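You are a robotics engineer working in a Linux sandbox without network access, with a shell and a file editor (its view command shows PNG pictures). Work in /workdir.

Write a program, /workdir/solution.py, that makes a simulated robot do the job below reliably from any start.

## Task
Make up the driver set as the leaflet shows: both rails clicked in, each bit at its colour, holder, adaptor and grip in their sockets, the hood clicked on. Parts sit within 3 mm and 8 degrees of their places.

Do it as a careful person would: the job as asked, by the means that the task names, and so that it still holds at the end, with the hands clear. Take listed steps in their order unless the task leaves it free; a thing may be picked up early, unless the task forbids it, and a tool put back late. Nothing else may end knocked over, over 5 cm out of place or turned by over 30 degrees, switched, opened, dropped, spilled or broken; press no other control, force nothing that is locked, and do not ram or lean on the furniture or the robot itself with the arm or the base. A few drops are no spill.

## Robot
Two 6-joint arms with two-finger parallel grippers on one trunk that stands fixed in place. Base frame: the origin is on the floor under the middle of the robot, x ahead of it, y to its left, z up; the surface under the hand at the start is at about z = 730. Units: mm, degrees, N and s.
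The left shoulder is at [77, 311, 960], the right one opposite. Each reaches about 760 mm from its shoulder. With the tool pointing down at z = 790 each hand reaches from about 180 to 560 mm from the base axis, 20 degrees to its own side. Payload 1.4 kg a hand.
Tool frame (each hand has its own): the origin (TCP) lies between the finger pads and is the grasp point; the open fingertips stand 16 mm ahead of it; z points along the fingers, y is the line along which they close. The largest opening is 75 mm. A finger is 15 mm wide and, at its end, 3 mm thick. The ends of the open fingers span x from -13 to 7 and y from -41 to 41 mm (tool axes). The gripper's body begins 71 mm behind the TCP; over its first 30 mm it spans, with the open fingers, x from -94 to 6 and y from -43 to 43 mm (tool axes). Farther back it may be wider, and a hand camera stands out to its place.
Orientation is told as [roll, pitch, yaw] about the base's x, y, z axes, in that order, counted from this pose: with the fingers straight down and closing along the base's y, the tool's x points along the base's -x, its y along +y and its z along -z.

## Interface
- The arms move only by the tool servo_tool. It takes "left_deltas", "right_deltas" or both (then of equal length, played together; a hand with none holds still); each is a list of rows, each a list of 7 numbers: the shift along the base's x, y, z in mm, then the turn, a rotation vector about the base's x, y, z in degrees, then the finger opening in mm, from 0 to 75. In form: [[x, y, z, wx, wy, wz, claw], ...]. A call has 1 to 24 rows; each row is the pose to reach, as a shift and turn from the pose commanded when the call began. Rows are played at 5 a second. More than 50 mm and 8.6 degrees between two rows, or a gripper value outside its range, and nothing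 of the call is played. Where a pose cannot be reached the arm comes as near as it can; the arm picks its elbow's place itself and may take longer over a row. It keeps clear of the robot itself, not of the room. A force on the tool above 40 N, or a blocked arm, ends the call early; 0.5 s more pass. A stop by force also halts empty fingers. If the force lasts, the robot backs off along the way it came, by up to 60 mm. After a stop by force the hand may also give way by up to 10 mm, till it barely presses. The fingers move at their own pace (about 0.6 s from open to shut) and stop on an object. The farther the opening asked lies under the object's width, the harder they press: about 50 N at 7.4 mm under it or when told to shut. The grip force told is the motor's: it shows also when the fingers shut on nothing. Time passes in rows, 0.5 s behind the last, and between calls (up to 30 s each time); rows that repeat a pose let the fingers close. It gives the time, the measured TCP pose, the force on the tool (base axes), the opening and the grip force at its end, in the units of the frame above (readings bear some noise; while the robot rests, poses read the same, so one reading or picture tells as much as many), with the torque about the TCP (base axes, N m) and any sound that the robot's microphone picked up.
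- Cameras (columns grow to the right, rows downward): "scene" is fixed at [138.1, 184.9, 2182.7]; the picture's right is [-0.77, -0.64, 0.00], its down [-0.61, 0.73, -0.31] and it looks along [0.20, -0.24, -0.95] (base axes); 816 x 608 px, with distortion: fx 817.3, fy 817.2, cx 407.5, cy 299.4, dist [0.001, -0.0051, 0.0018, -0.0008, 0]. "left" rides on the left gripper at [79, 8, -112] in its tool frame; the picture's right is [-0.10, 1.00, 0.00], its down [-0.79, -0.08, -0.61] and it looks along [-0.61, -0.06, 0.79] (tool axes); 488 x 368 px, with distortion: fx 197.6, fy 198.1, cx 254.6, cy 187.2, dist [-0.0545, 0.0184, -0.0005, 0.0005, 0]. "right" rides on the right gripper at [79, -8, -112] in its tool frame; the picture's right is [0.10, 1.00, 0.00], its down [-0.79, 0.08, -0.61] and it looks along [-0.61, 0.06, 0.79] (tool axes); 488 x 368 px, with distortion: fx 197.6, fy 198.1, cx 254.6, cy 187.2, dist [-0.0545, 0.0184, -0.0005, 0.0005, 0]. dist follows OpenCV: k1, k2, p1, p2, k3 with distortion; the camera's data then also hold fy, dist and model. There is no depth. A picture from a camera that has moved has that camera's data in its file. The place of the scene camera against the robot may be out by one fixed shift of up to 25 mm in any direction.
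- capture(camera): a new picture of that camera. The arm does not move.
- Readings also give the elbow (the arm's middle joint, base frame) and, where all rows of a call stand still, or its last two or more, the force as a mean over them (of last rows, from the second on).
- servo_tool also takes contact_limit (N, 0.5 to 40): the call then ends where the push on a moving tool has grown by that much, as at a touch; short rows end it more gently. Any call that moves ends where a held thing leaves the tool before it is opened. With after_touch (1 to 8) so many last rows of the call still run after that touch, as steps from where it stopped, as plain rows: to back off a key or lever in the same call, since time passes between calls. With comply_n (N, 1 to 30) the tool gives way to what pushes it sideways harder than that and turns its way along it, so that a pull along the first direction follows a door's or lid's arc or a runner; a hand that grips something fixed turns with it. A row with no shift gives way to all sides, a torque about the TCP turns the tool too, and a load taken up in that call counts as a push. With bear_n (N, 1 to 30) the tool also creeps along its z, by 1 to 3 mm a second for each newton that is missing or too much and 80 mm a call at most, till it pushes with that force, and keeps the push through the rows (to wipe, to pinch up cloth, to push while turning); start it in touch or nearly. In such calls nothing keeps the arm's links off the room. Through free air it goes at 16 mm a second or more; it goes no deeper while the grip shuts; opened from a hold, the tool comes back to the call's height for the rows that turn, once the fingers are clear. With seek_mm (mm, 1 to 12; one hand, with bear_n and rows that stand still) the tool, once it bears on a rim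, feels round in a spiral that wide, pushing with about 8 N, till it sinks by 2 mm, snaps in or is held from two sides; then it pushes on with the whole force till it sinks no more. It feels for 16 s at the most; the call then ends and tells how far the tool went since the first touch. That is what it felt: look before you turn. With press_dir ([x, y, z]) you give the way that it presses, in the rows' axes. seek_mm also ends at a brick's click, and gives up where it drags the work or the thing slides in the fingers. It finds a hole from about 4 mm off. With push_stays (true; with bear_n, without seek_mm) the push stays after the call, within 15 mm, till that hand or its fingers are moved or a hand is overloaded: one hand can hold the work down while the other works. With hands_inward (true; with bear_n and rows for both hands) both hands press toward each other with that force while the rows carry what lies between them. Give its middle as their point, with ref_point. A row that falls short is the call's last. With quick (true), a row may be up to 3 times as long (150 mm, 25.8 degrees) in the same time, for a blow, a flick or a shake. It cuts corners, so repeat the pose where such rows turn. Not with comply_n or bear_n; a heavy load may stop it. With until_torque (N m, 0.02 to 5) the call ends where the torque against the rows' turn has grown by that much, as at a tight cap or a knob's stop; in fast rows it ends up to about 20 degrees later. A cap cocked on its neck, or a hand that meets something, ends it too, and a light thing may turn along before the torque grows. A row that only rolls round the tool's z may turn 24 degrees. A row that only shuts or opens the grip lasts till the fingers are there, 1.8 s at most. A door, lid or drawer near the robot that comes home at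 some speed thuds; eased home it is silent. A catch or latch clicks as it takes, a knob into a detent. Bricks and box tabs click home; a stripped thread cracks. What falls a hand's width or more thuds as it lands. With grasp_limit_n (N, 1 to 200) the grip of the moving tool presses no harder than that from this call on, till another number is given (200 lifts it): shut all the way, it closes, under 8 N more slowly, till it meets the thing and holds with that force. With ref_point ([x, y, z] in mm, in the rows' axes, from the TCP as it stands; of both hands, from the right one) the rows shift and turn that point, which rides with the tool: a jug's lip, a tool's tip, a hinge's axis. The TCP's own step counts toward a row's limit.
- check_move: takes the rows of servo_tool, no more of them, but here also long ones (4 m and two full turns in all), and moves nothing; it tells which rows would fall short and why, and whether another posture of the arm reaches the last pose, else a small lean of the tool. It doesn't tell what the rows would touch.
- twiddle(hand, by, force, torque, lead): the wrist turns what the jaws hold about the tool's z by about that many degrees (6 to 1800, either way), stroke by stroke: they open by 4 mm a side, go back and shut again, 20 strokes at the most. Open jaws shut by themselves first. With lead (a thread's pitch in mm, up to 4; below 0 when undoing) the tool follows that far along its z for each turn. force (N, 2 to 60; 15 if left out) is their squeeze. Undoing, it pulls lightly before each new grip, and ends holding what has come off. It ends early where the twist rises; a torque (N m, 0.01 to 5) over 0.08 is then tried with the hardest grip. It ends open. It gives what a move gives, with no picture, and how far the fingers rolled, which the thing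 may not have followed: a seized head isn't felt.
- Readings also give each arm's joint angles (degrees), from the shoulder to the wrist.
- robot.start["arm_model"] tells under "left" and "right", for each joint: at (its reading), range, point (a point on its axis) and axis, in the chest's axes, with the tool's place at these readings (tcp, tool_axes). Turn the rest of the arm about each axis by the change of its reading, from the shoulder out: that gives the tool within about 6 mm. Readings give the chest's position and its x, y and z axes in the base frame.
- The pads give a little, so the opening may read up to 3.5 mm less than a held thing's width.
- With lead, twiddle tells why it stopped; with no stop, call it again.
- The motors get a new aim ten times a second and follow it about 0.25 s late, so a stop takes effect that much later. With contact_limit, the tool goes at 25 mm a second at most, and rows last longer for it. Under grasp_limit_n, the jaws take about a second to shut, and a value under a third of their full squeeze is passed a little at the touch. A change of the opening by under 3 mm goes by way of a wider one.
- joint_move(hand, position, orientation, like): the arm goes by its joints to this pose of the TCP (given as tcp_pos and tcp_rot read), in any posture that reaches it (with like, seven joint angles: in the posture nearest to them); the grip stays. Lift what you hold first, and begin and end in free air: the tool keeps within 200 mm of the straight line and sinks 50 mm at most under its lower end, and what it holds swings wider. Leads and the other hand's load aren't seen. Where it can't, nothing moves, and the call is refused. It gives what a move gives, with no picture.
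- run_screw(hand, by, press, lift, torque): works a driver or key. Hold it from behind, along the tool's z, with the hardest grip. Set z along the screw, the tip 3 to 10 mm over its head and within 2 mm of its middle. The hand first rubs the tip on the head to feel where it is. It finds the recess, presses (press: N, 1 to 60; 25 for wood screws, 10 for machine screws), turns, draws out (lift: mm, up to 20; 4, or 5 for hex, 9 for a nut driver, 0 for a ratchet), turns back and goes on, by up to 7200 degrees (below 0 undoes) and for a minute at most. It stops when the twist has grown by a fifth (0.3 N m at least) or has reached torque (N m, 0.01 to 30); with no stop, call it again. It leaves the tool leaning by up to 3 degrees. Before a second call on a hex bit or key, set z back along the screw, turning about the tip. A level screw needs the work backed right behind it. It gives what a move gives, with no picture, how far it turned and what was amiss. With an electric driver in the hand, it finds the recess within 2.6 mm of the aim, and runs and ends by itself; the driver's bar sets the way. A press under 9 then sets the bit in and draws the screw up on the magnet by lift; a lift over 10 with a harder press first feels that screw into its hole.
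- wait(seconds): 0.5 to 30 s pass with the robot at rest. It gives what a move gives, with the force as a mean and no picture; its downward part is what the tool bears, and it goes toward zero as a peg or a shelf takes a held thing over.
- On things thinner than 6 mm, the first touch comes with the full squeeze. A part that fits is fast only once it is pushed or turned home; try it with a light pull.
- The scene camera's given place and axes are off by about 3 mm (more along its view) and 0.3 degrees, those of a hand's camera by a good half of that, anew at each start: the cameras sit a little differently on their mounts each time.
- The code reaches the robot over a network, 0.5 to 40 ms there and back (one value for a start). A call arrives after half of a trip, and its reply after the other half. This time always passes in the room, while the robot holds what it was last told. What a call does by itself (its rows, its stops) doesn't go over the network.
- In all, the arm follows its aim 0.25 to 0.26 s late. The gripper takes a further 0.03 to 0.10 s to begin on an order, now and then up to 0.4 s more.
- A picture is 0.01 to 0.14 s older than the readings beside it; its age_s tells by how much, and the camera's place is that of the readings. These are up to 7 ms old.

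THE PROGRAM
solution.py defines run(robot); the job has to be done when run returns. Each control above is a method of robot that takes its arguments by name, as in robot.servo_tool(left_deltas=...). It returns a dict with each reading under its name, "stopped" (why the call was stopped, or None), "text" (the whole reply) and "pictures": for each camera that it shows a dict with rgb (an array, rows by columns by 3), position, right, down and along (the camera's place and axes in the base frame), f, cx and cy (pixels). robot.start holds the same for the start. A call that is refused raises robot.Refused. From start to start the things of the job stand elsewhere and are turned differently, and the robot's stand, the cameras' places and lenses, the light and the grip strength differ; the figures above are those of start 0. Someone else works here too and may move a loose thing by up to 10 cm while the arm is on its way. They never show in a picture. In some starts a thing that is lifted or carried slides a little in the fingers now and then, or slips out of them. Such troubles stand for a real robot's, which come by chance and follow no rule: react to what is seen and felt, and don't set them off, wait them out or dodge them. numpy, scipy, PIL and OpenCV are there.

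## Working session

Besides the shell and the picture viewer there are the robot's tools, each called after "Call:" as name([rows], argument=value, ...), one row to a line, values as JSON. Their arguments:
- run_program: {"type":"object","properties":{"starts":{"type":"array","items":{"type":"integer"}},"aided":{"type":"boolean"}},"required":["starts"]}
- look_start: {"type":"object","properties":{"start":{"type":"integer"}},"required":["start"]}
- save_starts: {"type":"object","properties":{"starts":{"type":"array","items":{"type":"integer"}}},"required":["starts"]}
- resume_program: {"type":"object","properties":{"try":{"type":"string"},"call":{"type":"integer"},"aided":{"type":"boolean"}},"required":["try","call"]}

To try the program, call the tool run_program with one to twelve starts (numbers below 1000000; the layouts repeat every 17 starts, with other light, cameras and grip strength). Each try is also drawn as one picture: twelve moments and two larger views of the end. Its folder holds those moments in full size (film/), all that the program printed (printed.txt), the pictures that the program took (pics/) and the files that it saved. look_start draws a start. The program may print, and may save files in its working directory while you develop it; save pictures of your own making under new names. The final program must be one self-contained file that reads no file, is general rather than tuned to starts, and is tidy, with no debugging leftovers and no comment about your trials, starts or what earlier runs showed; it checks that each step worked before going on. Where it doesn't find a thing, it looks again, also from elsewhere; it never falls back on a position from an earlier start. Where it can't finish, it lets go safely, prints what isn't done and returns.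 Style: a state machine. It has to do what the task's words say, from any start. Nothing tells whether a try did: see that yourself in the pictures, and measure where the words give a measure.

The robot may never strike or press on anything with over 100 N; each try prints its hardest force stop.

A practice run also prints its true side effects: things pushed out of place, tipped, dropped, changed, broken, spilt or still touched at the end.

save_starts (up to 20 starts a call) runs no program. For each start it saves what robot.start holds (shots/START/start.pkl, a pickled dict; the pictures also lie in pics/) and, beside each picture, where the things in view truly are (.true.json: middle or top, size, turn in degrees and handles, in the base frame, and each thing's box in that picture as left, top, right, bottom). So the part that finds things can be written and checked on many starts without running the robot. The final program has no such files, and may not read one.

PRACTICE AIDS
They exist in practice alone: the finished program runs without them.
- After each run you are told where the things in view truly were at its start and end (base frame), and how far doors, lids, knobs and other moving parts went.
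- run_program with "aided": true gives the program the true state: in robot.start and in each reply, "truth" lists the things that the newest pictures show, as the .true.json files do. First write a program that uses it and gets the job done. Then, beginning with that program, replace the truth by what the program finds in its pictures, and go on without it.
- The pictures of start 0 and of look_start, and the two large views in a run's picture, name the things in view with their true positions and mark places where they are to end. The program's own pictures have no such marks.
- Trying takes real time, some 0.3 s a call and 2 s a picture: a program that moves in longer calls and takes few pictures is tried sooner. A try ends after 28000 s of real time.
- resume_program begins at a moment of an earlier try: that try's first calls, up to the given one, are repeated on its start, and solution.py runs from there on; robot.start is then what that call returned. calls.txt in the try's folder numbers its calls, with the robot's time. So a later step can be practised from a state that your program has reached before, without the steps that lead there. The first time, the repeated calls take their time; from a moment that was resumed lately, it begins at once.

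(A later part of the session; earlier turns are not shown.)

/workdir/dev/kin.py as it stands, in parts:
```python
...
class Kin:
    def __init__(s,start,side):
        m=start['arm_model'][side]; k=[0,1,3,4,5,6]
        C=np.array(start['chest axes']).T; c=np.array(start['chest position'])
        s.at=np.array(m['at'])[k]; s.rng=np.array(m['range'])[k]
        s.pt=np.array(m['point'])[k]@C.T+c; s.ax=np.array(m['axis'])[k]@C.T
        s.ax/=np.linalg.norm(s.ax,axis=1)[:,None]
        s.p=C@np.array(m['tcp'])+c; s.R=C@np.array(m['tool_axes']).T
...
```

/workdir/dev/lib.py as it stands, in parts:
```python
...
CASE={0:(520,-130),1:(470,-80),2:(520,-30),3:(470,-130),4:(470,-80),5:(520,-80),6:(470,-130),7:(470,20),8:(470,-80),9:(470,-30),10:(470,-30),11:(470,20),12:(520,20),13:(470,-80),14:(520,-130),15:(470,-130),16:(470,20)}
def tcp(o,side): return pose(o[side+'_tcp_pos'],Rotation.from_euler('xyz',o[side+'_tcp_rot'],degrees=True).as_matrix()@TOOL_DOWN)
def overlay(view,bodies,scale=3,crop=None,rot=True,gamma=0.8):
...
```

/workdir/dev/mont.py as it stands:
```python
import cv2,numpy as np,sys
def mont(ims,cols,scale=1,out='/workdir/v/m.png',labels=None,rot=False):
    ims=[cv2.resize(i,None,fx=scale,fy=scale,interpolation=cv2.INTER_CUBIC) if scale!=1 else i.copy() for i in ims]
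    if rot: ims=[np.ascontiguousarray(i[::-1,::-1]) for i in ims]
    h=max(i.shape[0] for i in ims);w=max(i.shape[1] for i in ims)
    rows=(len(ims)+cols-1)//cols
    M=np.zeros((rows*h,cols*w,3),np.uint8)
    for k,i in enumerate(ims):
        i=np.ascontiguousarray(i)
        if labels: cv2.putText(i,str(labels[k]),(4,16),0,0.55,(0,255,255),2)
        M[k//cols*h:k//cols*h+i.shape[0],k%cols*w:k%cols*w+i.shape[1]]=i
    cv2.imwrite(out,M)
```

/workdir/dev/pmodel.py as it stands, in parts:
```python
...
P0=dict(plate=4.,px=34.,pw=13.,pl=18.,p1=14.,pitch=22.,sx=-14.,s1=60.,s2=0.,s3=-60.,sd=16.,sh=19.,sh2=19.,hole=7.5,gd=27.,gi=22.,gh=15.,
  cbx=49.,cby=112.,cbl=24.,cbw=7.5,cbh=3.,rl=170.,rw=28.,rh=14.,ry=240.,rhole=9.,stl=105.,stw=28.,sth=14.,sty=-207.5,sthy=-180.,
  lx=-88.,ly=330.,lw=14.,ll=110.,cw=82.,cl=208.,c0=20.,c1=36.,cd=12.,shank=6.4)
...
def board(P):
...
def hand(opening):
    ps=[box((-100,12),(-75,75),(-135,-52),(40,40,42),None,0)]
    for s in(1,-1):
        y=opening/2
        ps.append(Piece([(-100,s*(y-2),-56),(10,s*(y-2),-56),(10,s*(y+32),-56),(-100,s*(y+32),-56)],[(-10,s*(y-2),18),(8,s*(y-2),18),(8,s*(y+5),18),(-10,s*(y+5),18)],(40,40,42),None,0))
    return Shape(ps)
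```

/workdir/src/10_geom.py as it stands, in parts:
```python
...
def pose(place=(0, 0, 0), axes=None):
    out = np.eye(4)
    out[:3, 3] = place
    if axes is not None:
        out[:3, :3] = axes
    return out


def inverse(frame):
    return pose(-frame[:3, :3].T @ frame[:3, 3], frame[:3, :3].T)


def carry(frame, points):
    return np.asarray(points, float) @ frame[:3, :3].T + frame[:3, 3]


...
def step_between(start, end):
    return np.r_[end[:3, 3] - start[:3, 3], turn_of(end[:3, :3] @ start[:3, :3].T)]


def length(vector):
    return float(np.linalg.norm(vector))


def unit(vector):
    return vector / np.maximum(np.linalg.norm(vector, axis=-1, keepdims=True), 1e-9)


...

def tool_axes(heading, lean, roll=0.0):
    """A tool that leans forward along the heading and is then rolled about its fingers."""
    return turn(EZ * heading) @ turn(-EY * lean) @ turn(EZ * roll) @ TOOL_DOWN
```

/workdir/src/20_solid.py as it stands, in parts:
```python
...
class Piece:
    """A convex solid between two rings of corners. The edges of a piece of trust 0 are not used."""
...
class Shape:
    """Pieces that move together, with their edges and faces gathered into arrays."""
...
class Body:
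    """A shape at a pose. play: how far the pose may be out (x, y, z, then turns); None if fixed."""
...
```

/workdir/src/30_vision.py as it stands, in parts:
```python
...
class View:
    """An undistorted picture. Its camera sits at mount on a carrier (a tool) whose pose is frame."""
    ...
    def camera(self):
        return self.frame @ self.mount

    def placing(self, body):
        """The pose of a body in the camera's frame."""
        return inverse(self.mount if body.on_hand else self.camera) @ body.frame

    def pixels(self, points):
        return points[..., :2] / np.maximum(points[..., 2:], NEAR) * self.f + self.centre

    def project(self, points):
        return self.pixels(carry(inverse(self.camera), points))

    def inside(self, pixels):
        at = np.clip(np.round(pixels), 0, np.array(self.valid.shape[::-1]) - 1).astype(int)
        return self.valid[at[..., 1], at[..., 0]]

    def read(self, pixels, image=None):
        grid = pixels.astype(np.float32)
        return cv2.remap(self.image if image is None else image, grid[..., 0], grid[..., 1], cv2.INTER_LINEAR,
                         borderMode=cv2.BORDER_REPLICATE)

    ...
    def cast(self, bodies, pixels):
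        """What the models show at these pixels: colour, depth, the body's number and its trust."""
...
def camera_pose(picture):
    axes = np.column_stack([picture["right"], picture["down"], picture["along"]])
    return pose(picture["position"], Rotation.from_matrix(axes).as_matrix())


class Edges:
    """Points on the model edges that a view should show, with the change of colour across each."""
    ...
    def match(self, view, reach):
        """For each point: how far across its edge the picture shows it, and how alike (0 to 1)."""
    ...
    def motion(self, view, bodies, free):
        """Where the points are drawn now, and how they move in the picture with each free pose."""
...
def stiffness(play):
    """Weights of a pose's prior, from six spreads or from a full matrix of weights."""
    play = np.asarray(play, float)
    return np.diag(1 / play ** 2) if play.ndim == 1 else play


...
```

```bash
cd /workdir/dev; cat > bundle.py <<'EOF'
from lib import *
def bundle(items,build,P,names,iters=4,reach=2.5,sig=2.0,verbose=True):
    """items: list of (view, fn(shapes)->bodies). build(P)->dict of shapes"""
    P=dict(P);P00=dict(P)
    for it in range(iters):
        S=build(P);SD=[build({**P,n:P[n]+0.1}) for n in names]
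        N=np.eye(len(names))/sig**2;b=np.array([P00[n]-P[n] for n in names])/sig**2;tot=[];rs=[]
        for v,mk in items:
            bs=mk(S);pri=getattr(v,'pri',None)
            fit([v],bs,(reach,),pri)
            e=Edges(v,bs)
            if not len(e.local): continue
            off,al=e.match(v,reach)
            free=[i for i in [v]+bs if i.play is not None]
            px,mv=e.motion(v,bs,free);Jc=np.einsum('nc,nck->nk',e.across,mv)
            Jp=np.zeros((len(px),len(names)))
            for bi,bd in enumerate(bs):
                rows=np.flatnonzero(e.owner==bi)
                if not len(rows): continue
                key=[k for k in S if S[k] is bd.shape]
                if not key: continue
                E=bd.shape.ends;run=E[:,1]-E[:,0];d=e.local[rows][:,None]-E[None,:,0]
                t=np.clip((d*run).sum(2)/np.maximum((run**2).sum(1),1e-9),0,1);k=np.linalg.norm(d-t[...,None]*run,axis=2).argmin(1);t=t[np.arange(len(k)),k][:,None]
                pl=v.placing(bd)
                for j,sd in enumerate(SD):
                    E2=sd[key[0]].ends;X=E2[k,0]*(1-t)+E2[k,1]*t
                    Jp[rows,j]=((v.pixels(carry(pl,X))-px[rows])*e.across[rows]).sum(1)/0.1
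            width=max(1.0,reach*(1-it/iters))
            w=e.weight*np.clip((al-.35)/.4,0,1)*np.clip(1-(off/width)**2,0,1)**2/0.25
            H=np.zeros((6*len(free),)*2)
            for k,i in enumerate(free): H[6*k:6*k+6,6*k:6*k+6]=stiffness(i.play)
            A=H+Jc.T@(Jc*w[:,None]);Bm=Jc.T@(Jp*w[:,None]);Ai=np.linalg.inv(A) if len(free) else A
            g=H@np.concatenate([step_between(i.frame,(pri or {}).get(i,i.frame)) for i in free] or [[]])
            N+=Jp.T@(Jp*w[:,None])-Bm.T@Ai@Bm;b+=Jp.T@(off*w)-Bm.T@Ai@(Jc.T@(off*w)+g)
            tot.append(bs[0].match);rs.append(np.median(np.abs(off[al>.6])) if (al>.6).any() else 0)
        d=np.linalg.solve(N,b)
        for n,x in zip(names,d): P[n]+=x
        if verbose: print(it,'match %.3f res %.3f maxstep %.2f'%(np.mean(tot),np.mean(rs),np.abs(d).max()))
    sd=np.sqrt(np.diag(np.linalg.inv(N)))
    print(', '.join('%s=%.2f'%(n,P[n])+('(%.1f)'%s if s>.15 else '') for n,s in zip(names,sd)))
    return P
EOF
cat > t2.py <<'EOF'
from pmodel import *
from bundle import *
D=pickle.load(open('/workdir/v/loc.pkl','rb'));items=[]
for s,cam,pic,op,T,F,m,M in D:
    v=View(pic,F,M);v.play=[6,6,8,2.5,2.5,2.5];v.pri={v:T}
    H=hand(op)
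    items.append((v,lambda S,s=s,H=H:[Body(S['b'],pose(CASE[s]+(740,))),Body(H,np.eye(4),on_hand=True,used=False)]))
P=bundle(items,lambda P:{'b':board(P)},P0,list(P0),iters=6)
pickle.dump(P,open('/workdir/v/P.pkl','wb'))
S={'b':board(P)}
ims=[overlay(items[k][0],items[k][1](S),2,(40,10,480,250)) for k in (43,45,46,49)]
mont(ims,2,1,'/workdir/v/a.png')
EOF
time python3 t2.py
```

```text
0 match 0.751 res 0.376 maxstep 1.82
1 match 0.875 res 0.227 maxstep 0.89
2 match 0.883 res 0.210 maxstep 0.61
3 match 0.883 res 0.207 maxstep 1.51
4 match 0.883 res 0.206 maxstep 0.79
5 match 0.883 res 0.205 maxstep 0.38
plate=5.04, px=33.35, pw=13.28, pl=17.52, p1=13.80, pitch=22.16, sx=-16.49, s1=60.13, s2=0.07, s3=-59.97, sd=15.42, sh=18.25, sh2=18.17, hole=6.47, gd=25.26, gi=21.07, gh=17.01, cbx=49.79, cby=112.99, cbl=25.07, cbw=8.19, cbh=2.60, rl=169.99, rw=28.10, rh=13.47, ry=240.02, rhole=8.11, stl=105.17, stw=27.97, sth=13.48, sty=-207.42, sthy=-179.82, lx=-86.96, ly=333.55(0.5), lw=14.21, ll=107.23(0.9), cw=81.14, cl=207.40, c0=22.42, c1=36.68, cd=11.65, shank=5.87
real	1m52.169s
user	2m30.741s
sys	0m13.363s
```

View /workdir/v/a.png

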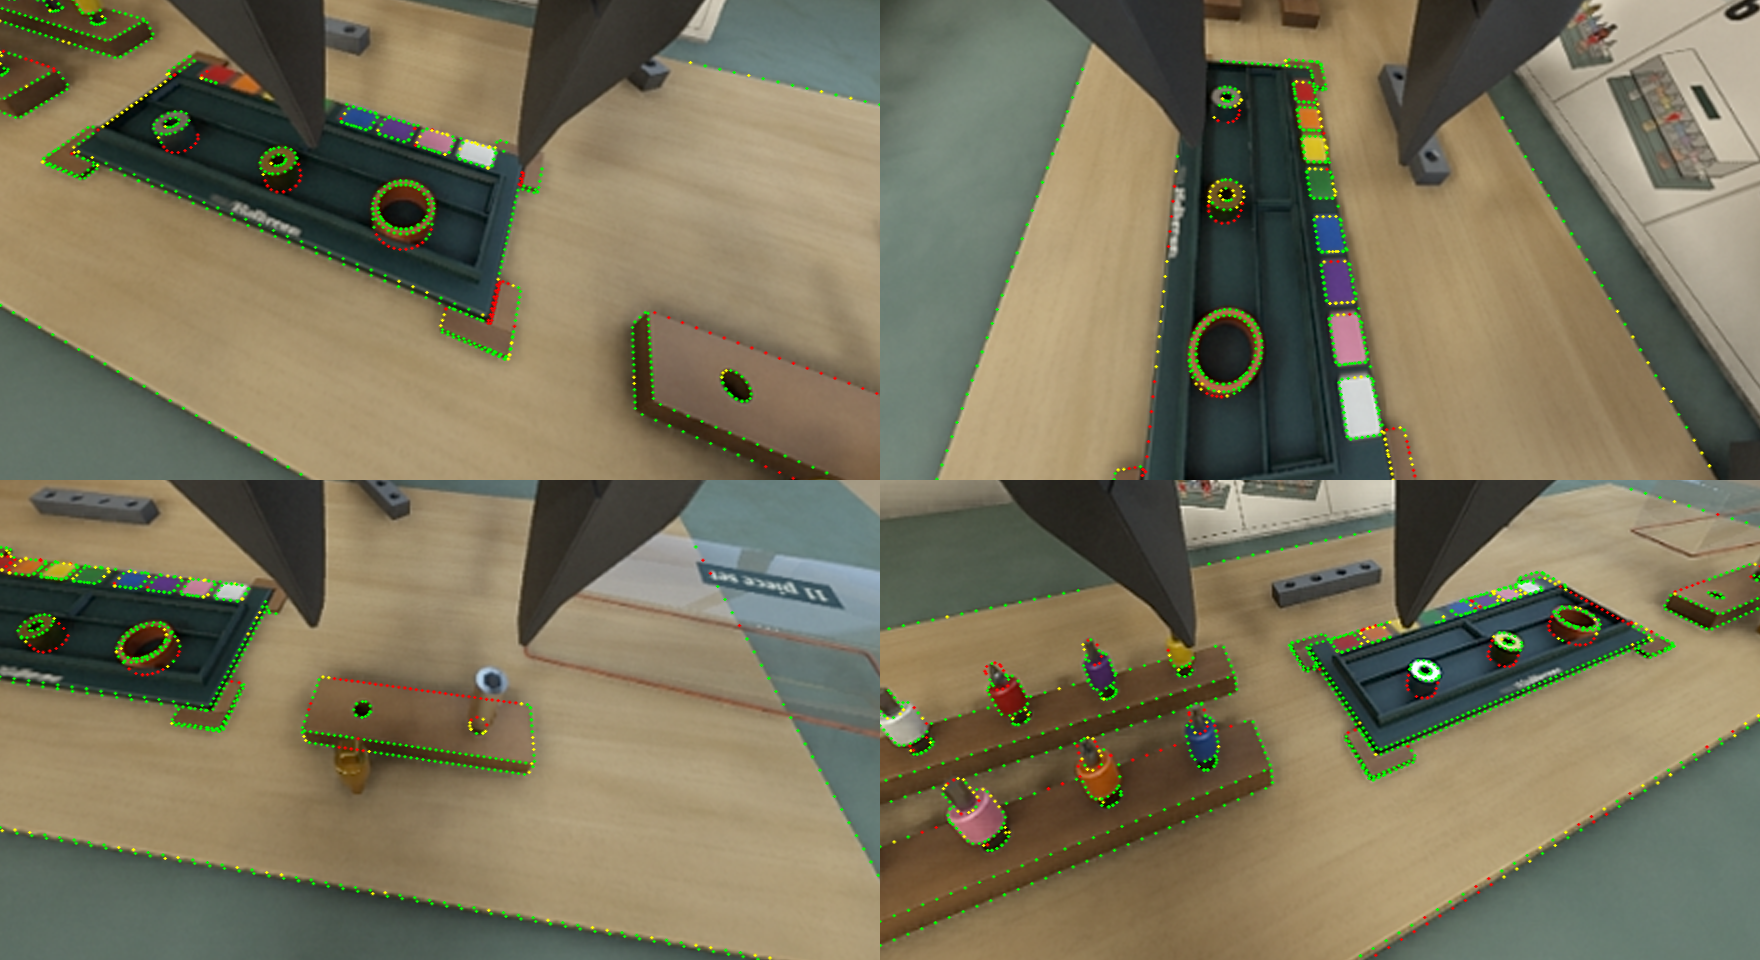

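```bash
cd /workdir/dev; cat > t3.py <<'EOF'
from pmodel import *
D=pickle.load(open('/workdir/v/loc.pkl','rb'));P=pickle.load(open('/workdir/v/P.pkl','rb'));B=board(P)
ims=[]
for k,crop in ((5,(170,40,330,230)),(47-2,(170,0,330,190))):
    s,cam,pic,op,T,F,m,M=D[k];v=View(pic,F,M)
    x0,y0,x1,y1=crop
    im=v.image[y0:y1,x0:x1][::-1,::-1,::-1]
    im=cv2.resize(np.clip(255*(im/90)**.9,0,255).astype(np.uint8),None,fx=5,fy=5,interpolation=cv2.INTER_CUBIC);ims.append(im)
mont(ims,2,1,'/workdir/v/a.png')
ims=[]
for k in (3,49):
    s,cam,pic,op,T,F,m,M=D[k];v=View(pic,F,M)
    c=v.project(np.array([CASE[s]+(748,)]))[0];x0,y0=int(c[0]-(150 if k==3 else 100)),int(c[1]-45)
    im=v.image[y0:y0+95,max(x0,0):max(x0,0)+290][::-1,::-1,::-1]
    im=cv2.resize(np.clip(255*(im/90)**.9,0,255).astype(np.uint8),None,fx=5.5,fy=5.5,interpolation=cv2.INTER_CUBIC);ims.append(im)
mont(ims,1,1,'/workdir/v/b.png')
EOF
python3 t3.py
```

```text
(no output)
```

View /workdir/v/a.png

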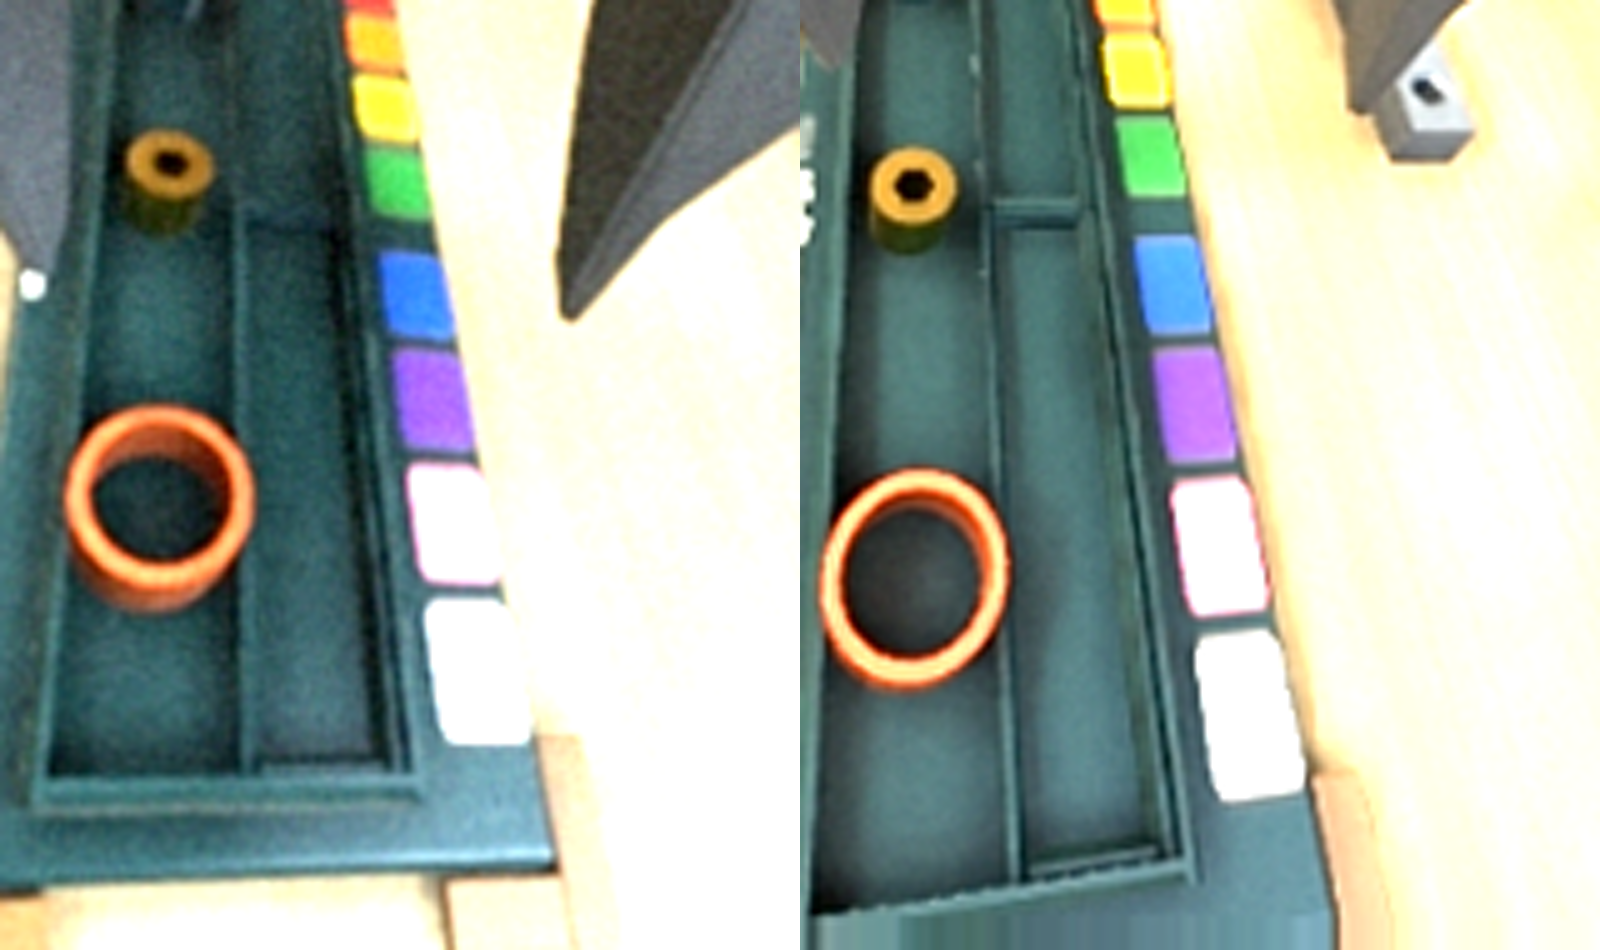

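View /workdir/v/b.png

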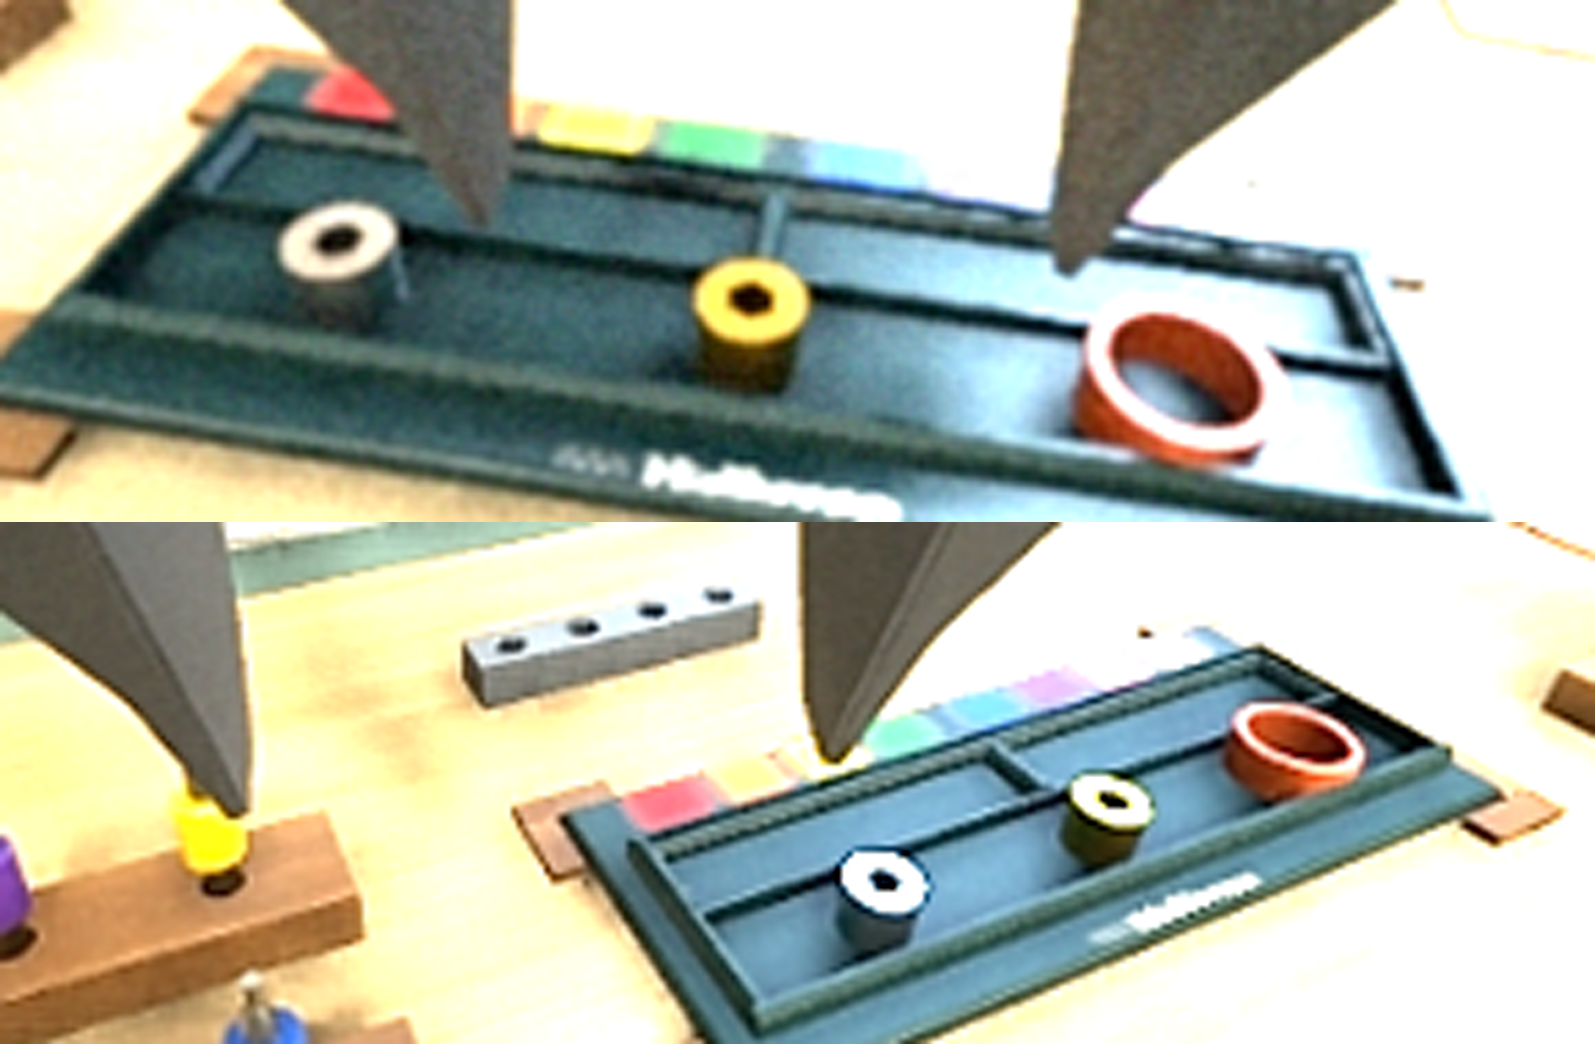

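```bash
cd /workdir/dev; cat > t4.py <<'EOF'
from pmodel import *
D=pickle.load(open('/workdir/v/loc.pkl','rb'));P=pickle.load(open('/workdir/v/P.pkl','rb'));B=board(P)
V=[]
for s,cam,pic,op,T,F,m,M in D:
    v=View(pic,F,M);c=np.array(CASE[s]+(740,))
    if length(v.camera[:3,3]-c)>260: continue
    v.play=[6,6,8,2.5,2.5,2.5];H=Body(hand(op),np.eye(4),on_hand=True,used=False)
    fit([v],[Body(B,pose(c)),H],(2,2),{v:T});V.append((v,c,H))
sc=7;x=np.arange(45,-45,-1/sc);y=np.arange(110,-110,-1/sc);ims=[]
for z in (9,12):
    X=np.stack(np.broadcast_arrays(x[:,None],y[None,:],float(z)),-1);acc=0;ws=0
    for v,c,H in V:
        uv=v.project(X+c);im=v.read(uv)
        ok=v.cast([H],uv[::7,::7])[2]<0;ok=cv2.resize(ok.astype(np.float32),im.shape[1::-1])*v.inside(uv)
        d=v.camera[:3,3]-(X+c);w=ok*(d[...,2]/np.linalg.norm(d,axis=2)**3*1e4)**2
        acc=acc+np.log(im+3)*w[...,None];ws=ws+w[...,None]
    im=np.clip((np.exp(acc/(ws+1e-9))-8)*4.5,0,255).astype(np.uint8)[:,:,::-1].copy()
    for t in range(-40,41,5): cv2.line(im,(0,(45-t)*sc),(10 if t%10 else 25,(45-t)*sc),(255,0,0));cv2.line(im,(770,(45-t)*sc),(775,(45-t)*sc),(0,0,255))
    for t in range(-100,101,10): cv2.line(im,((110-t)*sc,0),((110-t)*sc,15),(255,0,0))
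    ims.append(im)
mont(ims,1,1,'/workdir/v/a.png')
EOF
python3 t4.py
```

```text
(no output)
```

View /workdir/v/a.png

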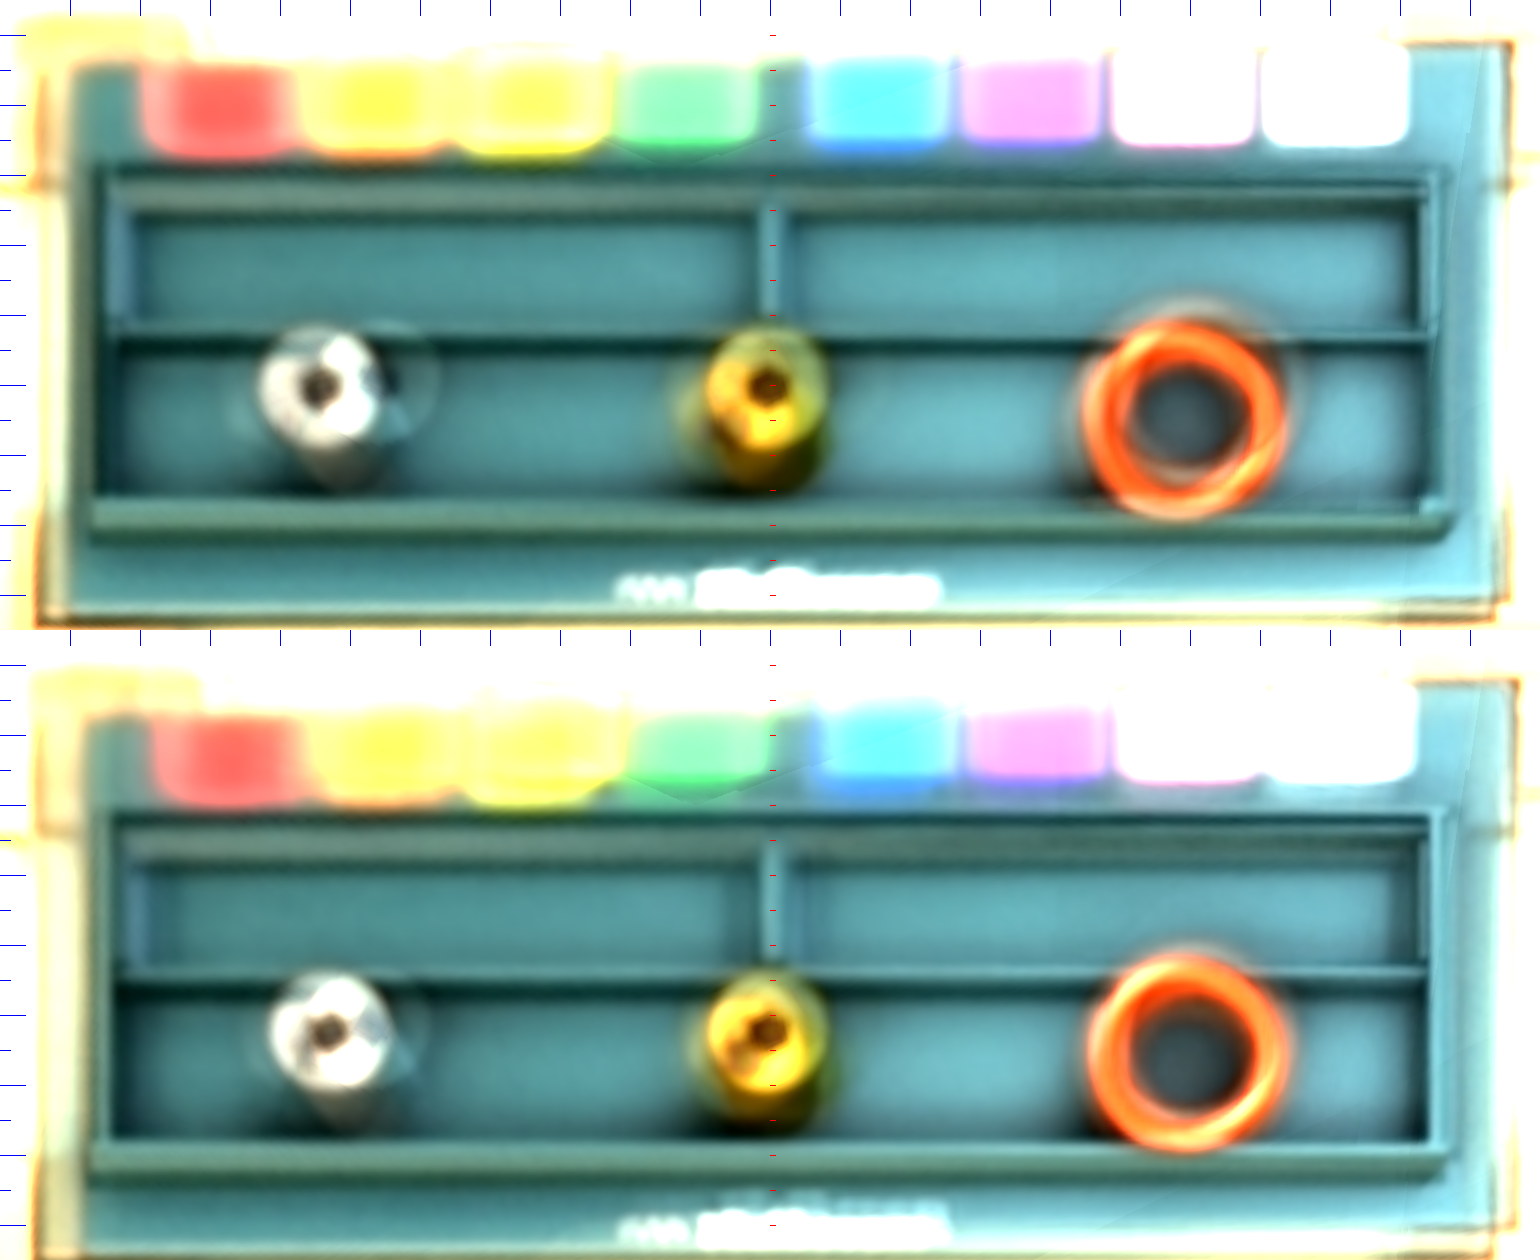

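```bash
cd /workdir/dev
cat > t5.py <<'EOF'
from lib import *
from bundle import *
F0=dict(zt=16.,xn0=5.,xf0=-7.,t0=2.5,z1=-2.,xn1=5.,xf1=-25.,t1=7.,z2=-45.,xn2=5.,xf2=-70.,t2=28.,i0=0.,i1=0.,i2=0.)
G=(52,52,54)
def fingers(P,op):
    g=type('o',(),P);ps=[box((-100,12),(-75,75),(-135,-44),G,None,0)]
    for s in(1,-1):
        r=lambda z,xn,xf,t,i:[(xn,s*(op/2+i),z),(xn,s*(op/2+t),z),(xf,s*(op/2+t),z),(xf,s*(op/2+i),z)]
        a,b,c=r(g.zt,g.xn0,g.xf0,g.t0,g.i0),r(g.z1,g.xn1,g.xf1,g.t1,g.i1),r(g.z2,g.xn2,g.xf2,g.t2,g.i2)
        ps+=[Piece(a,b,G),Piece(b,c,G)]
    return Shape(ps)
if __name__=='__main__':
    from pmodel import *
    import lib
    D=pickle.load(open('/workdir/v/loc.pkl','rb'));B=board(pickle.load(open('/workdir/v/P.pkl','rb')))
    ims=[]
    for k in (1,12,13,15):
        s,cam,pic,op,T,F,m,M=D[k];v=View(pic,F,M)
        ims.append(overlay(v,[Body(fingers(F0,op),np.eye(4),on_hand=True),Body(B,pose(CASE[s]+(740,)),used=False)],3,(130,150,420,310)))
    mont(ims,2,1,'/workdir/v/a.png')
EOF
python3 t5.py
```

```text
(no output)
```

View /workdir/v/a.png

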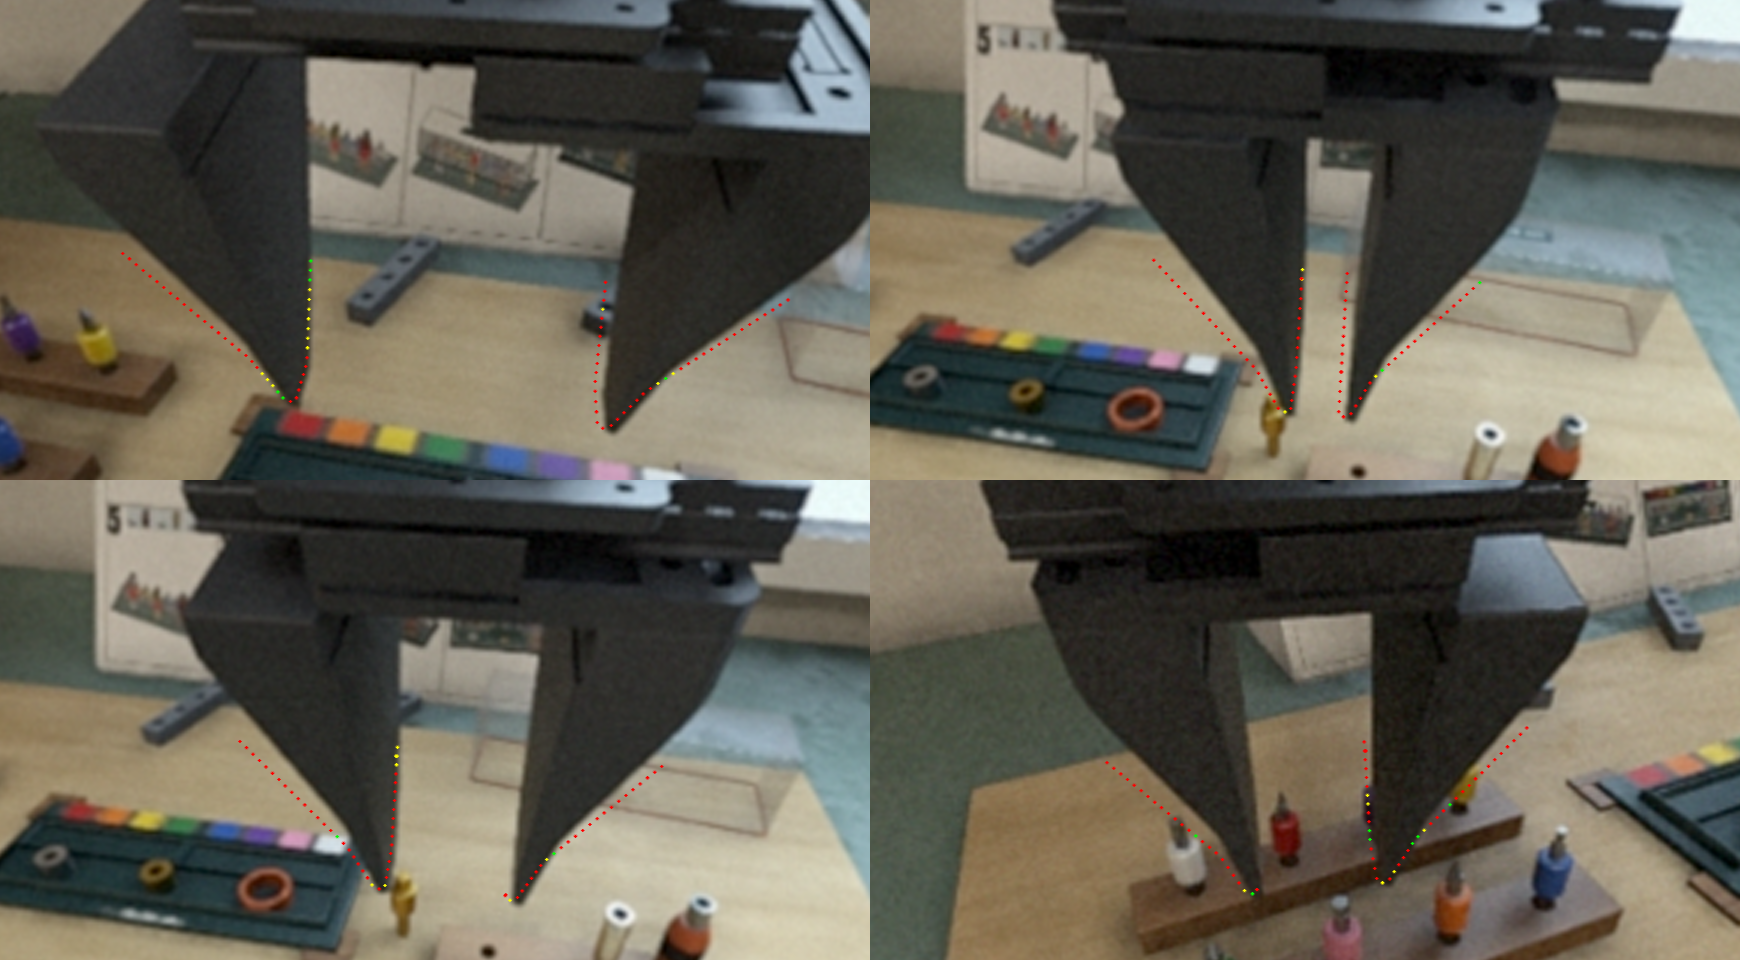

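```bash
cd /workdir/dev; cat > t6.py <<'EOF'
from t5 import *
from pmodel import board
D=pickle.load(open('/workdir/v/loc.pkl','rb'));B=board(pickle.load(open('/workdir/v/P.pkl','rb')))
MS={c:[] for c in('left','right')}
ST=[pickle.load(open(f'/workdir/shots/{s}/start.pkl','rb')) for s in range(17)]
for st in ST:
    for c in MS: MS[c].append(inverse(tcp(st,c))@camera_pose(st['pictures'][c]))
NOM={c:pose(np.mean([m[:3,3] for m in MS[c]],0),Rotation.from_matrix([m[:3,:3] for m in MS[c]]).mean().as_matrix()) for c in MS}
for c in MS: print(c,NOM[c][:3,3],np.round(NOM[c][:3,:3].T,4).tolist(),np.std([step_between(NOM[c],m) for m in MS[c]],0))
F0.update(t2=20.,xf2=-60.,i2=1.)
ops=(0,12,30,75)
def build(P): 
    S={op:fingers(P,op) for op in ops};return S
items=[]
for k,(s,cam,pic,op,T,F,m,M) in enumerate(D):
    if s and k%4: continue
    v=View(pic,F@M@inverse(NOM[cam]),NOM[cam])
    def mk(S,op=op,s=s,v=v):
        b=Body(S[op],getattr(v,'fb',np.eye(4)),[1,1,1,.05,.05,.05],on_hand=True);v.pri={b:np.eye(4)};v.b=b
        return [b,Body(B,pose(CASE[s]+(740,)),used=False)]
    items.append((v,mk))
import bundle as bm
P=bundle(items,build,F0,list(F0),iters=8,reach=4,sig=6)
pickle.dump((P,NOM),open('/workdir/v/PF.pkl','wb'))
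S=fingers(P,75)
for c in MS:
  for s,st in enumerate(ST[:9]):
    T=tcp(st,c);v=View(st['pictures'][c],T,NOM[c]);b=Body(S,np.eye(4),[2,2,2,.05,.05,.05],on_hand=True)
    fit([v],[b],(3,2,2),{b:np.eye(4)});print(c,s,'fingers',b.frame[:3,3],'given-nom',step_between(NOM[c],MS[c][s]),'%.2f'%b.match)
ims=[]
for k in (1,12,13,15):
    v,mk=items[k];bs=mk(build(P));fit([v],bs,(2,2),v.pri);ims.append(overlay(v,bs,3,(130,150,420,310)));print(bs[0].frame[:3,3])
mont(ims,2,1,'/workdir/v/a.png')
EOF
python3 t6.py
```

```text
left [  79.17    7.62 -112.36] [[-0.0972, 0.9953, 0.0002], [-0.7871, -0.0767, -0.612], [-0.6091, -0.0597, 0.7909]] [0.45 0.63 0.14 0.06 0.07 0.07]
right [  78.72   -7.39 -112.52] [[0.0975, 0.9952, -0.0001], [-0.7873, 0.0771, -0.6118], [-0.6089, 0.0597, 0.791]] [0.88 0.83 0.13 0.06 0.07 0.07]
0 match 0.602 res 0.712 maxstep 10.01
1 match 0.858 res 0.280 maxstep 9.86
2 match 0.877 res 0.121 maxstep 0.25
3 match 0.879 res 0.115 maxstep 0.42
4 match 0.880 res 0.115 maxstep 0.21
5 match 0.879 res 0.109 maxstep 0.23
6 match 0.878 res 0.110 maxstep 0.26
7 match 0.881 res 0.110 maxstep 0.05
zt=14.25(0.4), xn0=7.25(0.3), xf0=-4.35(0.3), t0=2.39, z1=-12.13(0.4), xn1=7.03(0.3), xf1=-27.84(0.9), t1=7.26, z2=-44.45(5.5), xn2=6.48(0.4), xf2=-60.00(6.0), t2=21.35(2.4), i0=-0.12, i1=0.34(0.2), i2=1.00(6.0)
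left 0 fingers [-1.34 -1.07  1.66] given-nom [0.27 0.23 0.08 0.06 0.02 0.08] 0.99
left 1 fingers [ 0.29 -0.58 -0.62] given-nom [-0.5  -0.31 -0.09 -0.04 -0.13 -0.11] 1.00
left 2 fingers [ 1.01 -0.97 -0.36] given-nom [0.02 0.93 0.15 0.09 0.04 0.  ] 0.92
left 3 fingers [ 0.43 -0.42 -0.81] given-nom [-0.47 -0.12  0.04 -0.1   0.08 -0.03] 0.95
left 4 fingers [ 2.39 -0.06 -2.33] given-nom [-0.93  0.36 -0.04 -0.   -0.08 -0.03] 0.96
left 5 fingers [-2.15  0.92  0.87] given-nom [-0.   -0.52 -0.08 -0.05  0.03 -0.01] 0.99
left 6 fingers [-1.34 -0.49 -0.49] given-nom [ 0.16 -0.82  0.01 -0.02 -0.09 -0.11] 0.93
left 7 fingers [-1.84 -0.51  4.11] given-nom [ 0.03  0.97 -0.12  0.05  0.06  0.12] 0.32
left 8 fingers [-0.59 -1.22 -1.16] given-nom [ 0.37  0.38  0.02 -0.02  0.04 -0.01] 0.90
right 0 fingers [ 0.62 -1.24  0.1 ] given-nom [-1.01 -0.06 -0.06  0.09  0.06  0.09] 0.93
right 1 fingers [-2.87 -0.73  1.74] given-nom [ 1.17  0.14  0.13 -0.06 -0.12 -0.15] 0.80
right 2 fingers [ 2.11 -0.28 -0.88] given-nom [-1.   -1.31  0.19  0.06  0.01 -0.  ] 0.77
right 3 fingers [-1.71  1.39  2.87] given-nom [ 1.47 -0.26  0.22 -0.11  0.11 -0.02] 0.87
right 4 fingers [-0.56  0.08  0.54] given-nom [ 1.3  -1.26 -0.11 -0.02 -0.07 -0.06] 0.72
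right 5 fingers [-0.96 -0.99  2.72] given-nom [ 0.37  0.63  0.07 -0.03  0.07  0.05] 0.87
right 6 fingers [-1.64  1.42  0.78] given-nom [ 0.28  0.97  0.02 -0.03 -0.07 -0.08] 0.77
right 7 fingers [-1.16  0.66  0.85] given-nom [-0.64 -1.21  0.05 -0.02 -0.02  0.06] 1.00
right 8 fingers [-1.81  0.1   1.31] given-nom [-1.14 -0.13  0.04  0.02 -0.02  0.07] 0.80
[ 0.65 -1.24  0.11]
[ 1.18 -1.25 -0.88]
[ 1.   -1.29 -0.69]
[-0.96 -1.    0.34]
```

```bash
cd /workdir/dev
cat > ../src/40_chain.py <<'EOF'


# ---------------------------------------------------------------------------------------------
# Kinematics
# ---------------------------------------------------------------------------------------------

JOINTS = [0, 1, 3, 4, 5, 6]                 # the readings that belong to real joints


class Chain:
    """Forward and inverse kinematics of one arm, for one set of angles or for many at once."""

    def __init__(self, start, side):
        model = start["arm_model"][side]
        chest = pose(start["chest position"], Rotation.from_matrix(np.array(start["chest axes"]).T).as_matrix())
        self.zero = np.array(model["at"])[JOINTS]
        self.low, self.high = np.array(model["range"])[JOINTS].T
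        self.points = carry(chest, np.array(model["point"])[JOINTS])
        self.axes = unit(np.array(model["axis"])[JOINTS] @ chest[:3, :3].T)
        self.crosses = np.array([np.cross(np.eye(3), axis) for axis in self.axes])
        self.tool = chest @ pose(model["tcp"], Rotation.from_matrix(np.array(model["tool_axes"]).T).as_matrix())
        self.shoulder = self.points[0]

    def links(self, angles):
        """The tool's pose, and each joint's axis and a point on it."""
        bend = np.radians(np.asarray(angles, float) - self.zero)[..., None, None]
        steps = np.zeros(bend.shape[:-2] + (4, 4))
        steps[..., :3, :3] = np.eye(3) + np.sin(bend) * self.crosses + (1 - np.cos(bend)) * (self.crosses @ self.crosses)
        steps[..., :3, 3] = self.points - np.einsum("...jab,jb->...ja", steps[..., :3, :3], self.points)
        steps[..., 3, 3] = 1
        for k in range(1, 6):
            steps[..., k, :, :] = steps[..., k - 1, :, :] @ steps[..., k, :, :]
        axes = np.einsum("...jab,jb->...ja", steps[..., :3, :3], self.axes)
        points = np.einsum("...jab,jb->...ja", steps[..., :3, :3], self.points) + steps[..., :3, 3]
        return steps[..., 5, :, :] @ self.tool, axes, points

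    def forward(self, angles):
        return self.links(angles)[0]

    def rates(self, angles, point=None):
        """How a point of the tool moves (mm) and turns (degrees) for a degree of each joint."""
        tool, axes, points = self.links(angles)
        point = tool[:3, 3] if point is None else point
        return np.vstack([np.radians(np.cross(axes, point - points)).T, axes.T])

    def solve(self, frames, guess=None, rounds=25):
        """Joint angles for tool poses, and how far (mm) each falls short."""
        frames = np.asarray(frames)
        if guess is None:
            swing = np.degrees(np.arctan2(*(frames[..., :2, 3] - self.shoulder[:2]).T[::-1]))
            heading = np.degrees(np.arctan2(-frames[..., 0, 1], frames[..., 1, 1]))
            guess = np.zeros(frames.shape[:-2] + (6,)) + (0, 45, 75, 50, 90, 0)
            guess[..., 0] = swing * np.sign(self.axes[0, 2])
            roll = (heading - swing + 180) % 360 - 180
            guess[..., 5] = np.clip(roll * np.sign(self.axes[5] @ -self.tool[:3, 2]), -110, 110)
        angles = np.array(np.broadcast_to(guess, frames.shape[:-2] + (6,)), float)
        for _ in range(rounds):
            tool, axes, points = self.links(angles)
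            twist = Rotation.from_matrix(frames[..., :3, :3] @ np.swapaxes(tool[..., :3, :3], -1, -2)).as_rotvec()
            miss = np.concatenate([frames[..., :3, 3] - tool[..., :3, 3], 200 * twist], -1)
            short = np.linalg.norm(miss, axis=-1)
            if short.max() < 0.005:
                break
            rates = np.concatenate([np.cross(axes, tool[..., None, :3, 3] - points), 200 * axes], -1)
            damping = (1 + np.minimum(short, 100) * 10)[..., None, None] * np.eye(6)
            step = np.degrees(np.linalg.solve(rates @ np.swapaxes(rates, -1, -2) + damping,
                                              rates @ miss[..., None])[..., 0])
            step *= np.minimum(1, 25 / (np.abs(step).max(-1, keepdims=True) + 1e-9))
            angles = np.clip(angles + step, np.maximum(self.low, (-999, -999, 15, -999, -999, -999)), self.high)
        return angles, short
EOF
python3 - <<'EOF'
from lib import *
for s in (1,4,13):
    st=pickle.load(open(f'/workdir/shots/{s}/start.pkl','rb'));C=Chain(st,'right')
    D=pickle.load(open(f'/workdir/runs/003_start{s}/fric.pkl','rb'));E=[];T=[]
    for q,qm,j,F,M,t in D:
        J=C.rates(qm);T.append(np.degrees(J[:3]).T@np.array(F)/1000+J[3:].T@np.array(M));E.append(np.radians(q-qm))
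    E=np.array(E);T=np.array(T)
    fits=[np.polyfit(E[:,k],T[:,k],1) for k in range(6)]
    print(s,np.array(fits).T.round(2).tolist(),[round(np.std(T[:,k]-np.polyval(fits[k],E[:,k])),2) for k in range(6)])
for side in('left','right'):
    C=Chain(st,side);F=np.array([pose((500,0,780),tool_axes(h,25)) for h in (-100,-60,-30,0,30,60,100)]);t=time.time();q,s=C.solve(F);print(np.c_[q,s].round(0),time.time()-t)
EOF
```

```text
1 [[-16.16, -32.58, -58.19, 15.19, 0.64, -5.06], [-0.06, 0.13, 0.19, 0.17, 0.01, -0.0]] [np.float64(0.22), np.float64(0.63), np.float64(0.66), np.float64(0.55), np.float64(0.08), np.float64(0.03)]
4 [[-25.54, -39.17, -45.56, 9.8, 0.98, -5.69], [-0.04, -0.07, -0.06, -0.1, 0.01, 0.0]] [np.float64(0.22), np.float64(0.47), np.float64(0.47), np.float64(0.4), np.float64(0.09), np.float64(0.04)]
13 [[-22.81, -30.53, -68.95, 15.07, 4.0, -6.83], [-0.04, 0.14, -0.09, 0.02, 0.02, -0.01]] [np.float64(0.23), np.float64(0.57), np.float64(0.6), np.float64(0.53), np.float64(0.09), np.float64(0.04)]
[[ 31.  66.  49.  56.  67. -67.   0.]
 [ 33.  57.  67.  33.  79. -25.   0.]
 [ 35.  55.  70.  29.  92.   4.   0.]
 [ 36.  58.  65.  37. 104.  34.   0.]
 [ 37.  65.  50.  55. 113.  65.   0.]
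 [ 37.  84.  15.  86. 115.  98.  18.]
 [ 37.  83.  15.  88. 109. 118.  76.]] 0.005780696868896484
[[ 37.  83.  15.  88. 109. 118.  76.]
 [ 38.  84.  15.  86. 115.  98.  18.]
 [ 37.  65.  50.  55. 113.  65.   0.]
 [ 36.  58.  65.  37. 104.  34.   0.]
 [ 35.  55.  70.  29.  92.   4.   0.]
 [ 33.  57.  67.  33.  79. -25.   0.]
 [ 31.  66.  49.  56.  67. -67.   0.]] 0.005381584167480469
```

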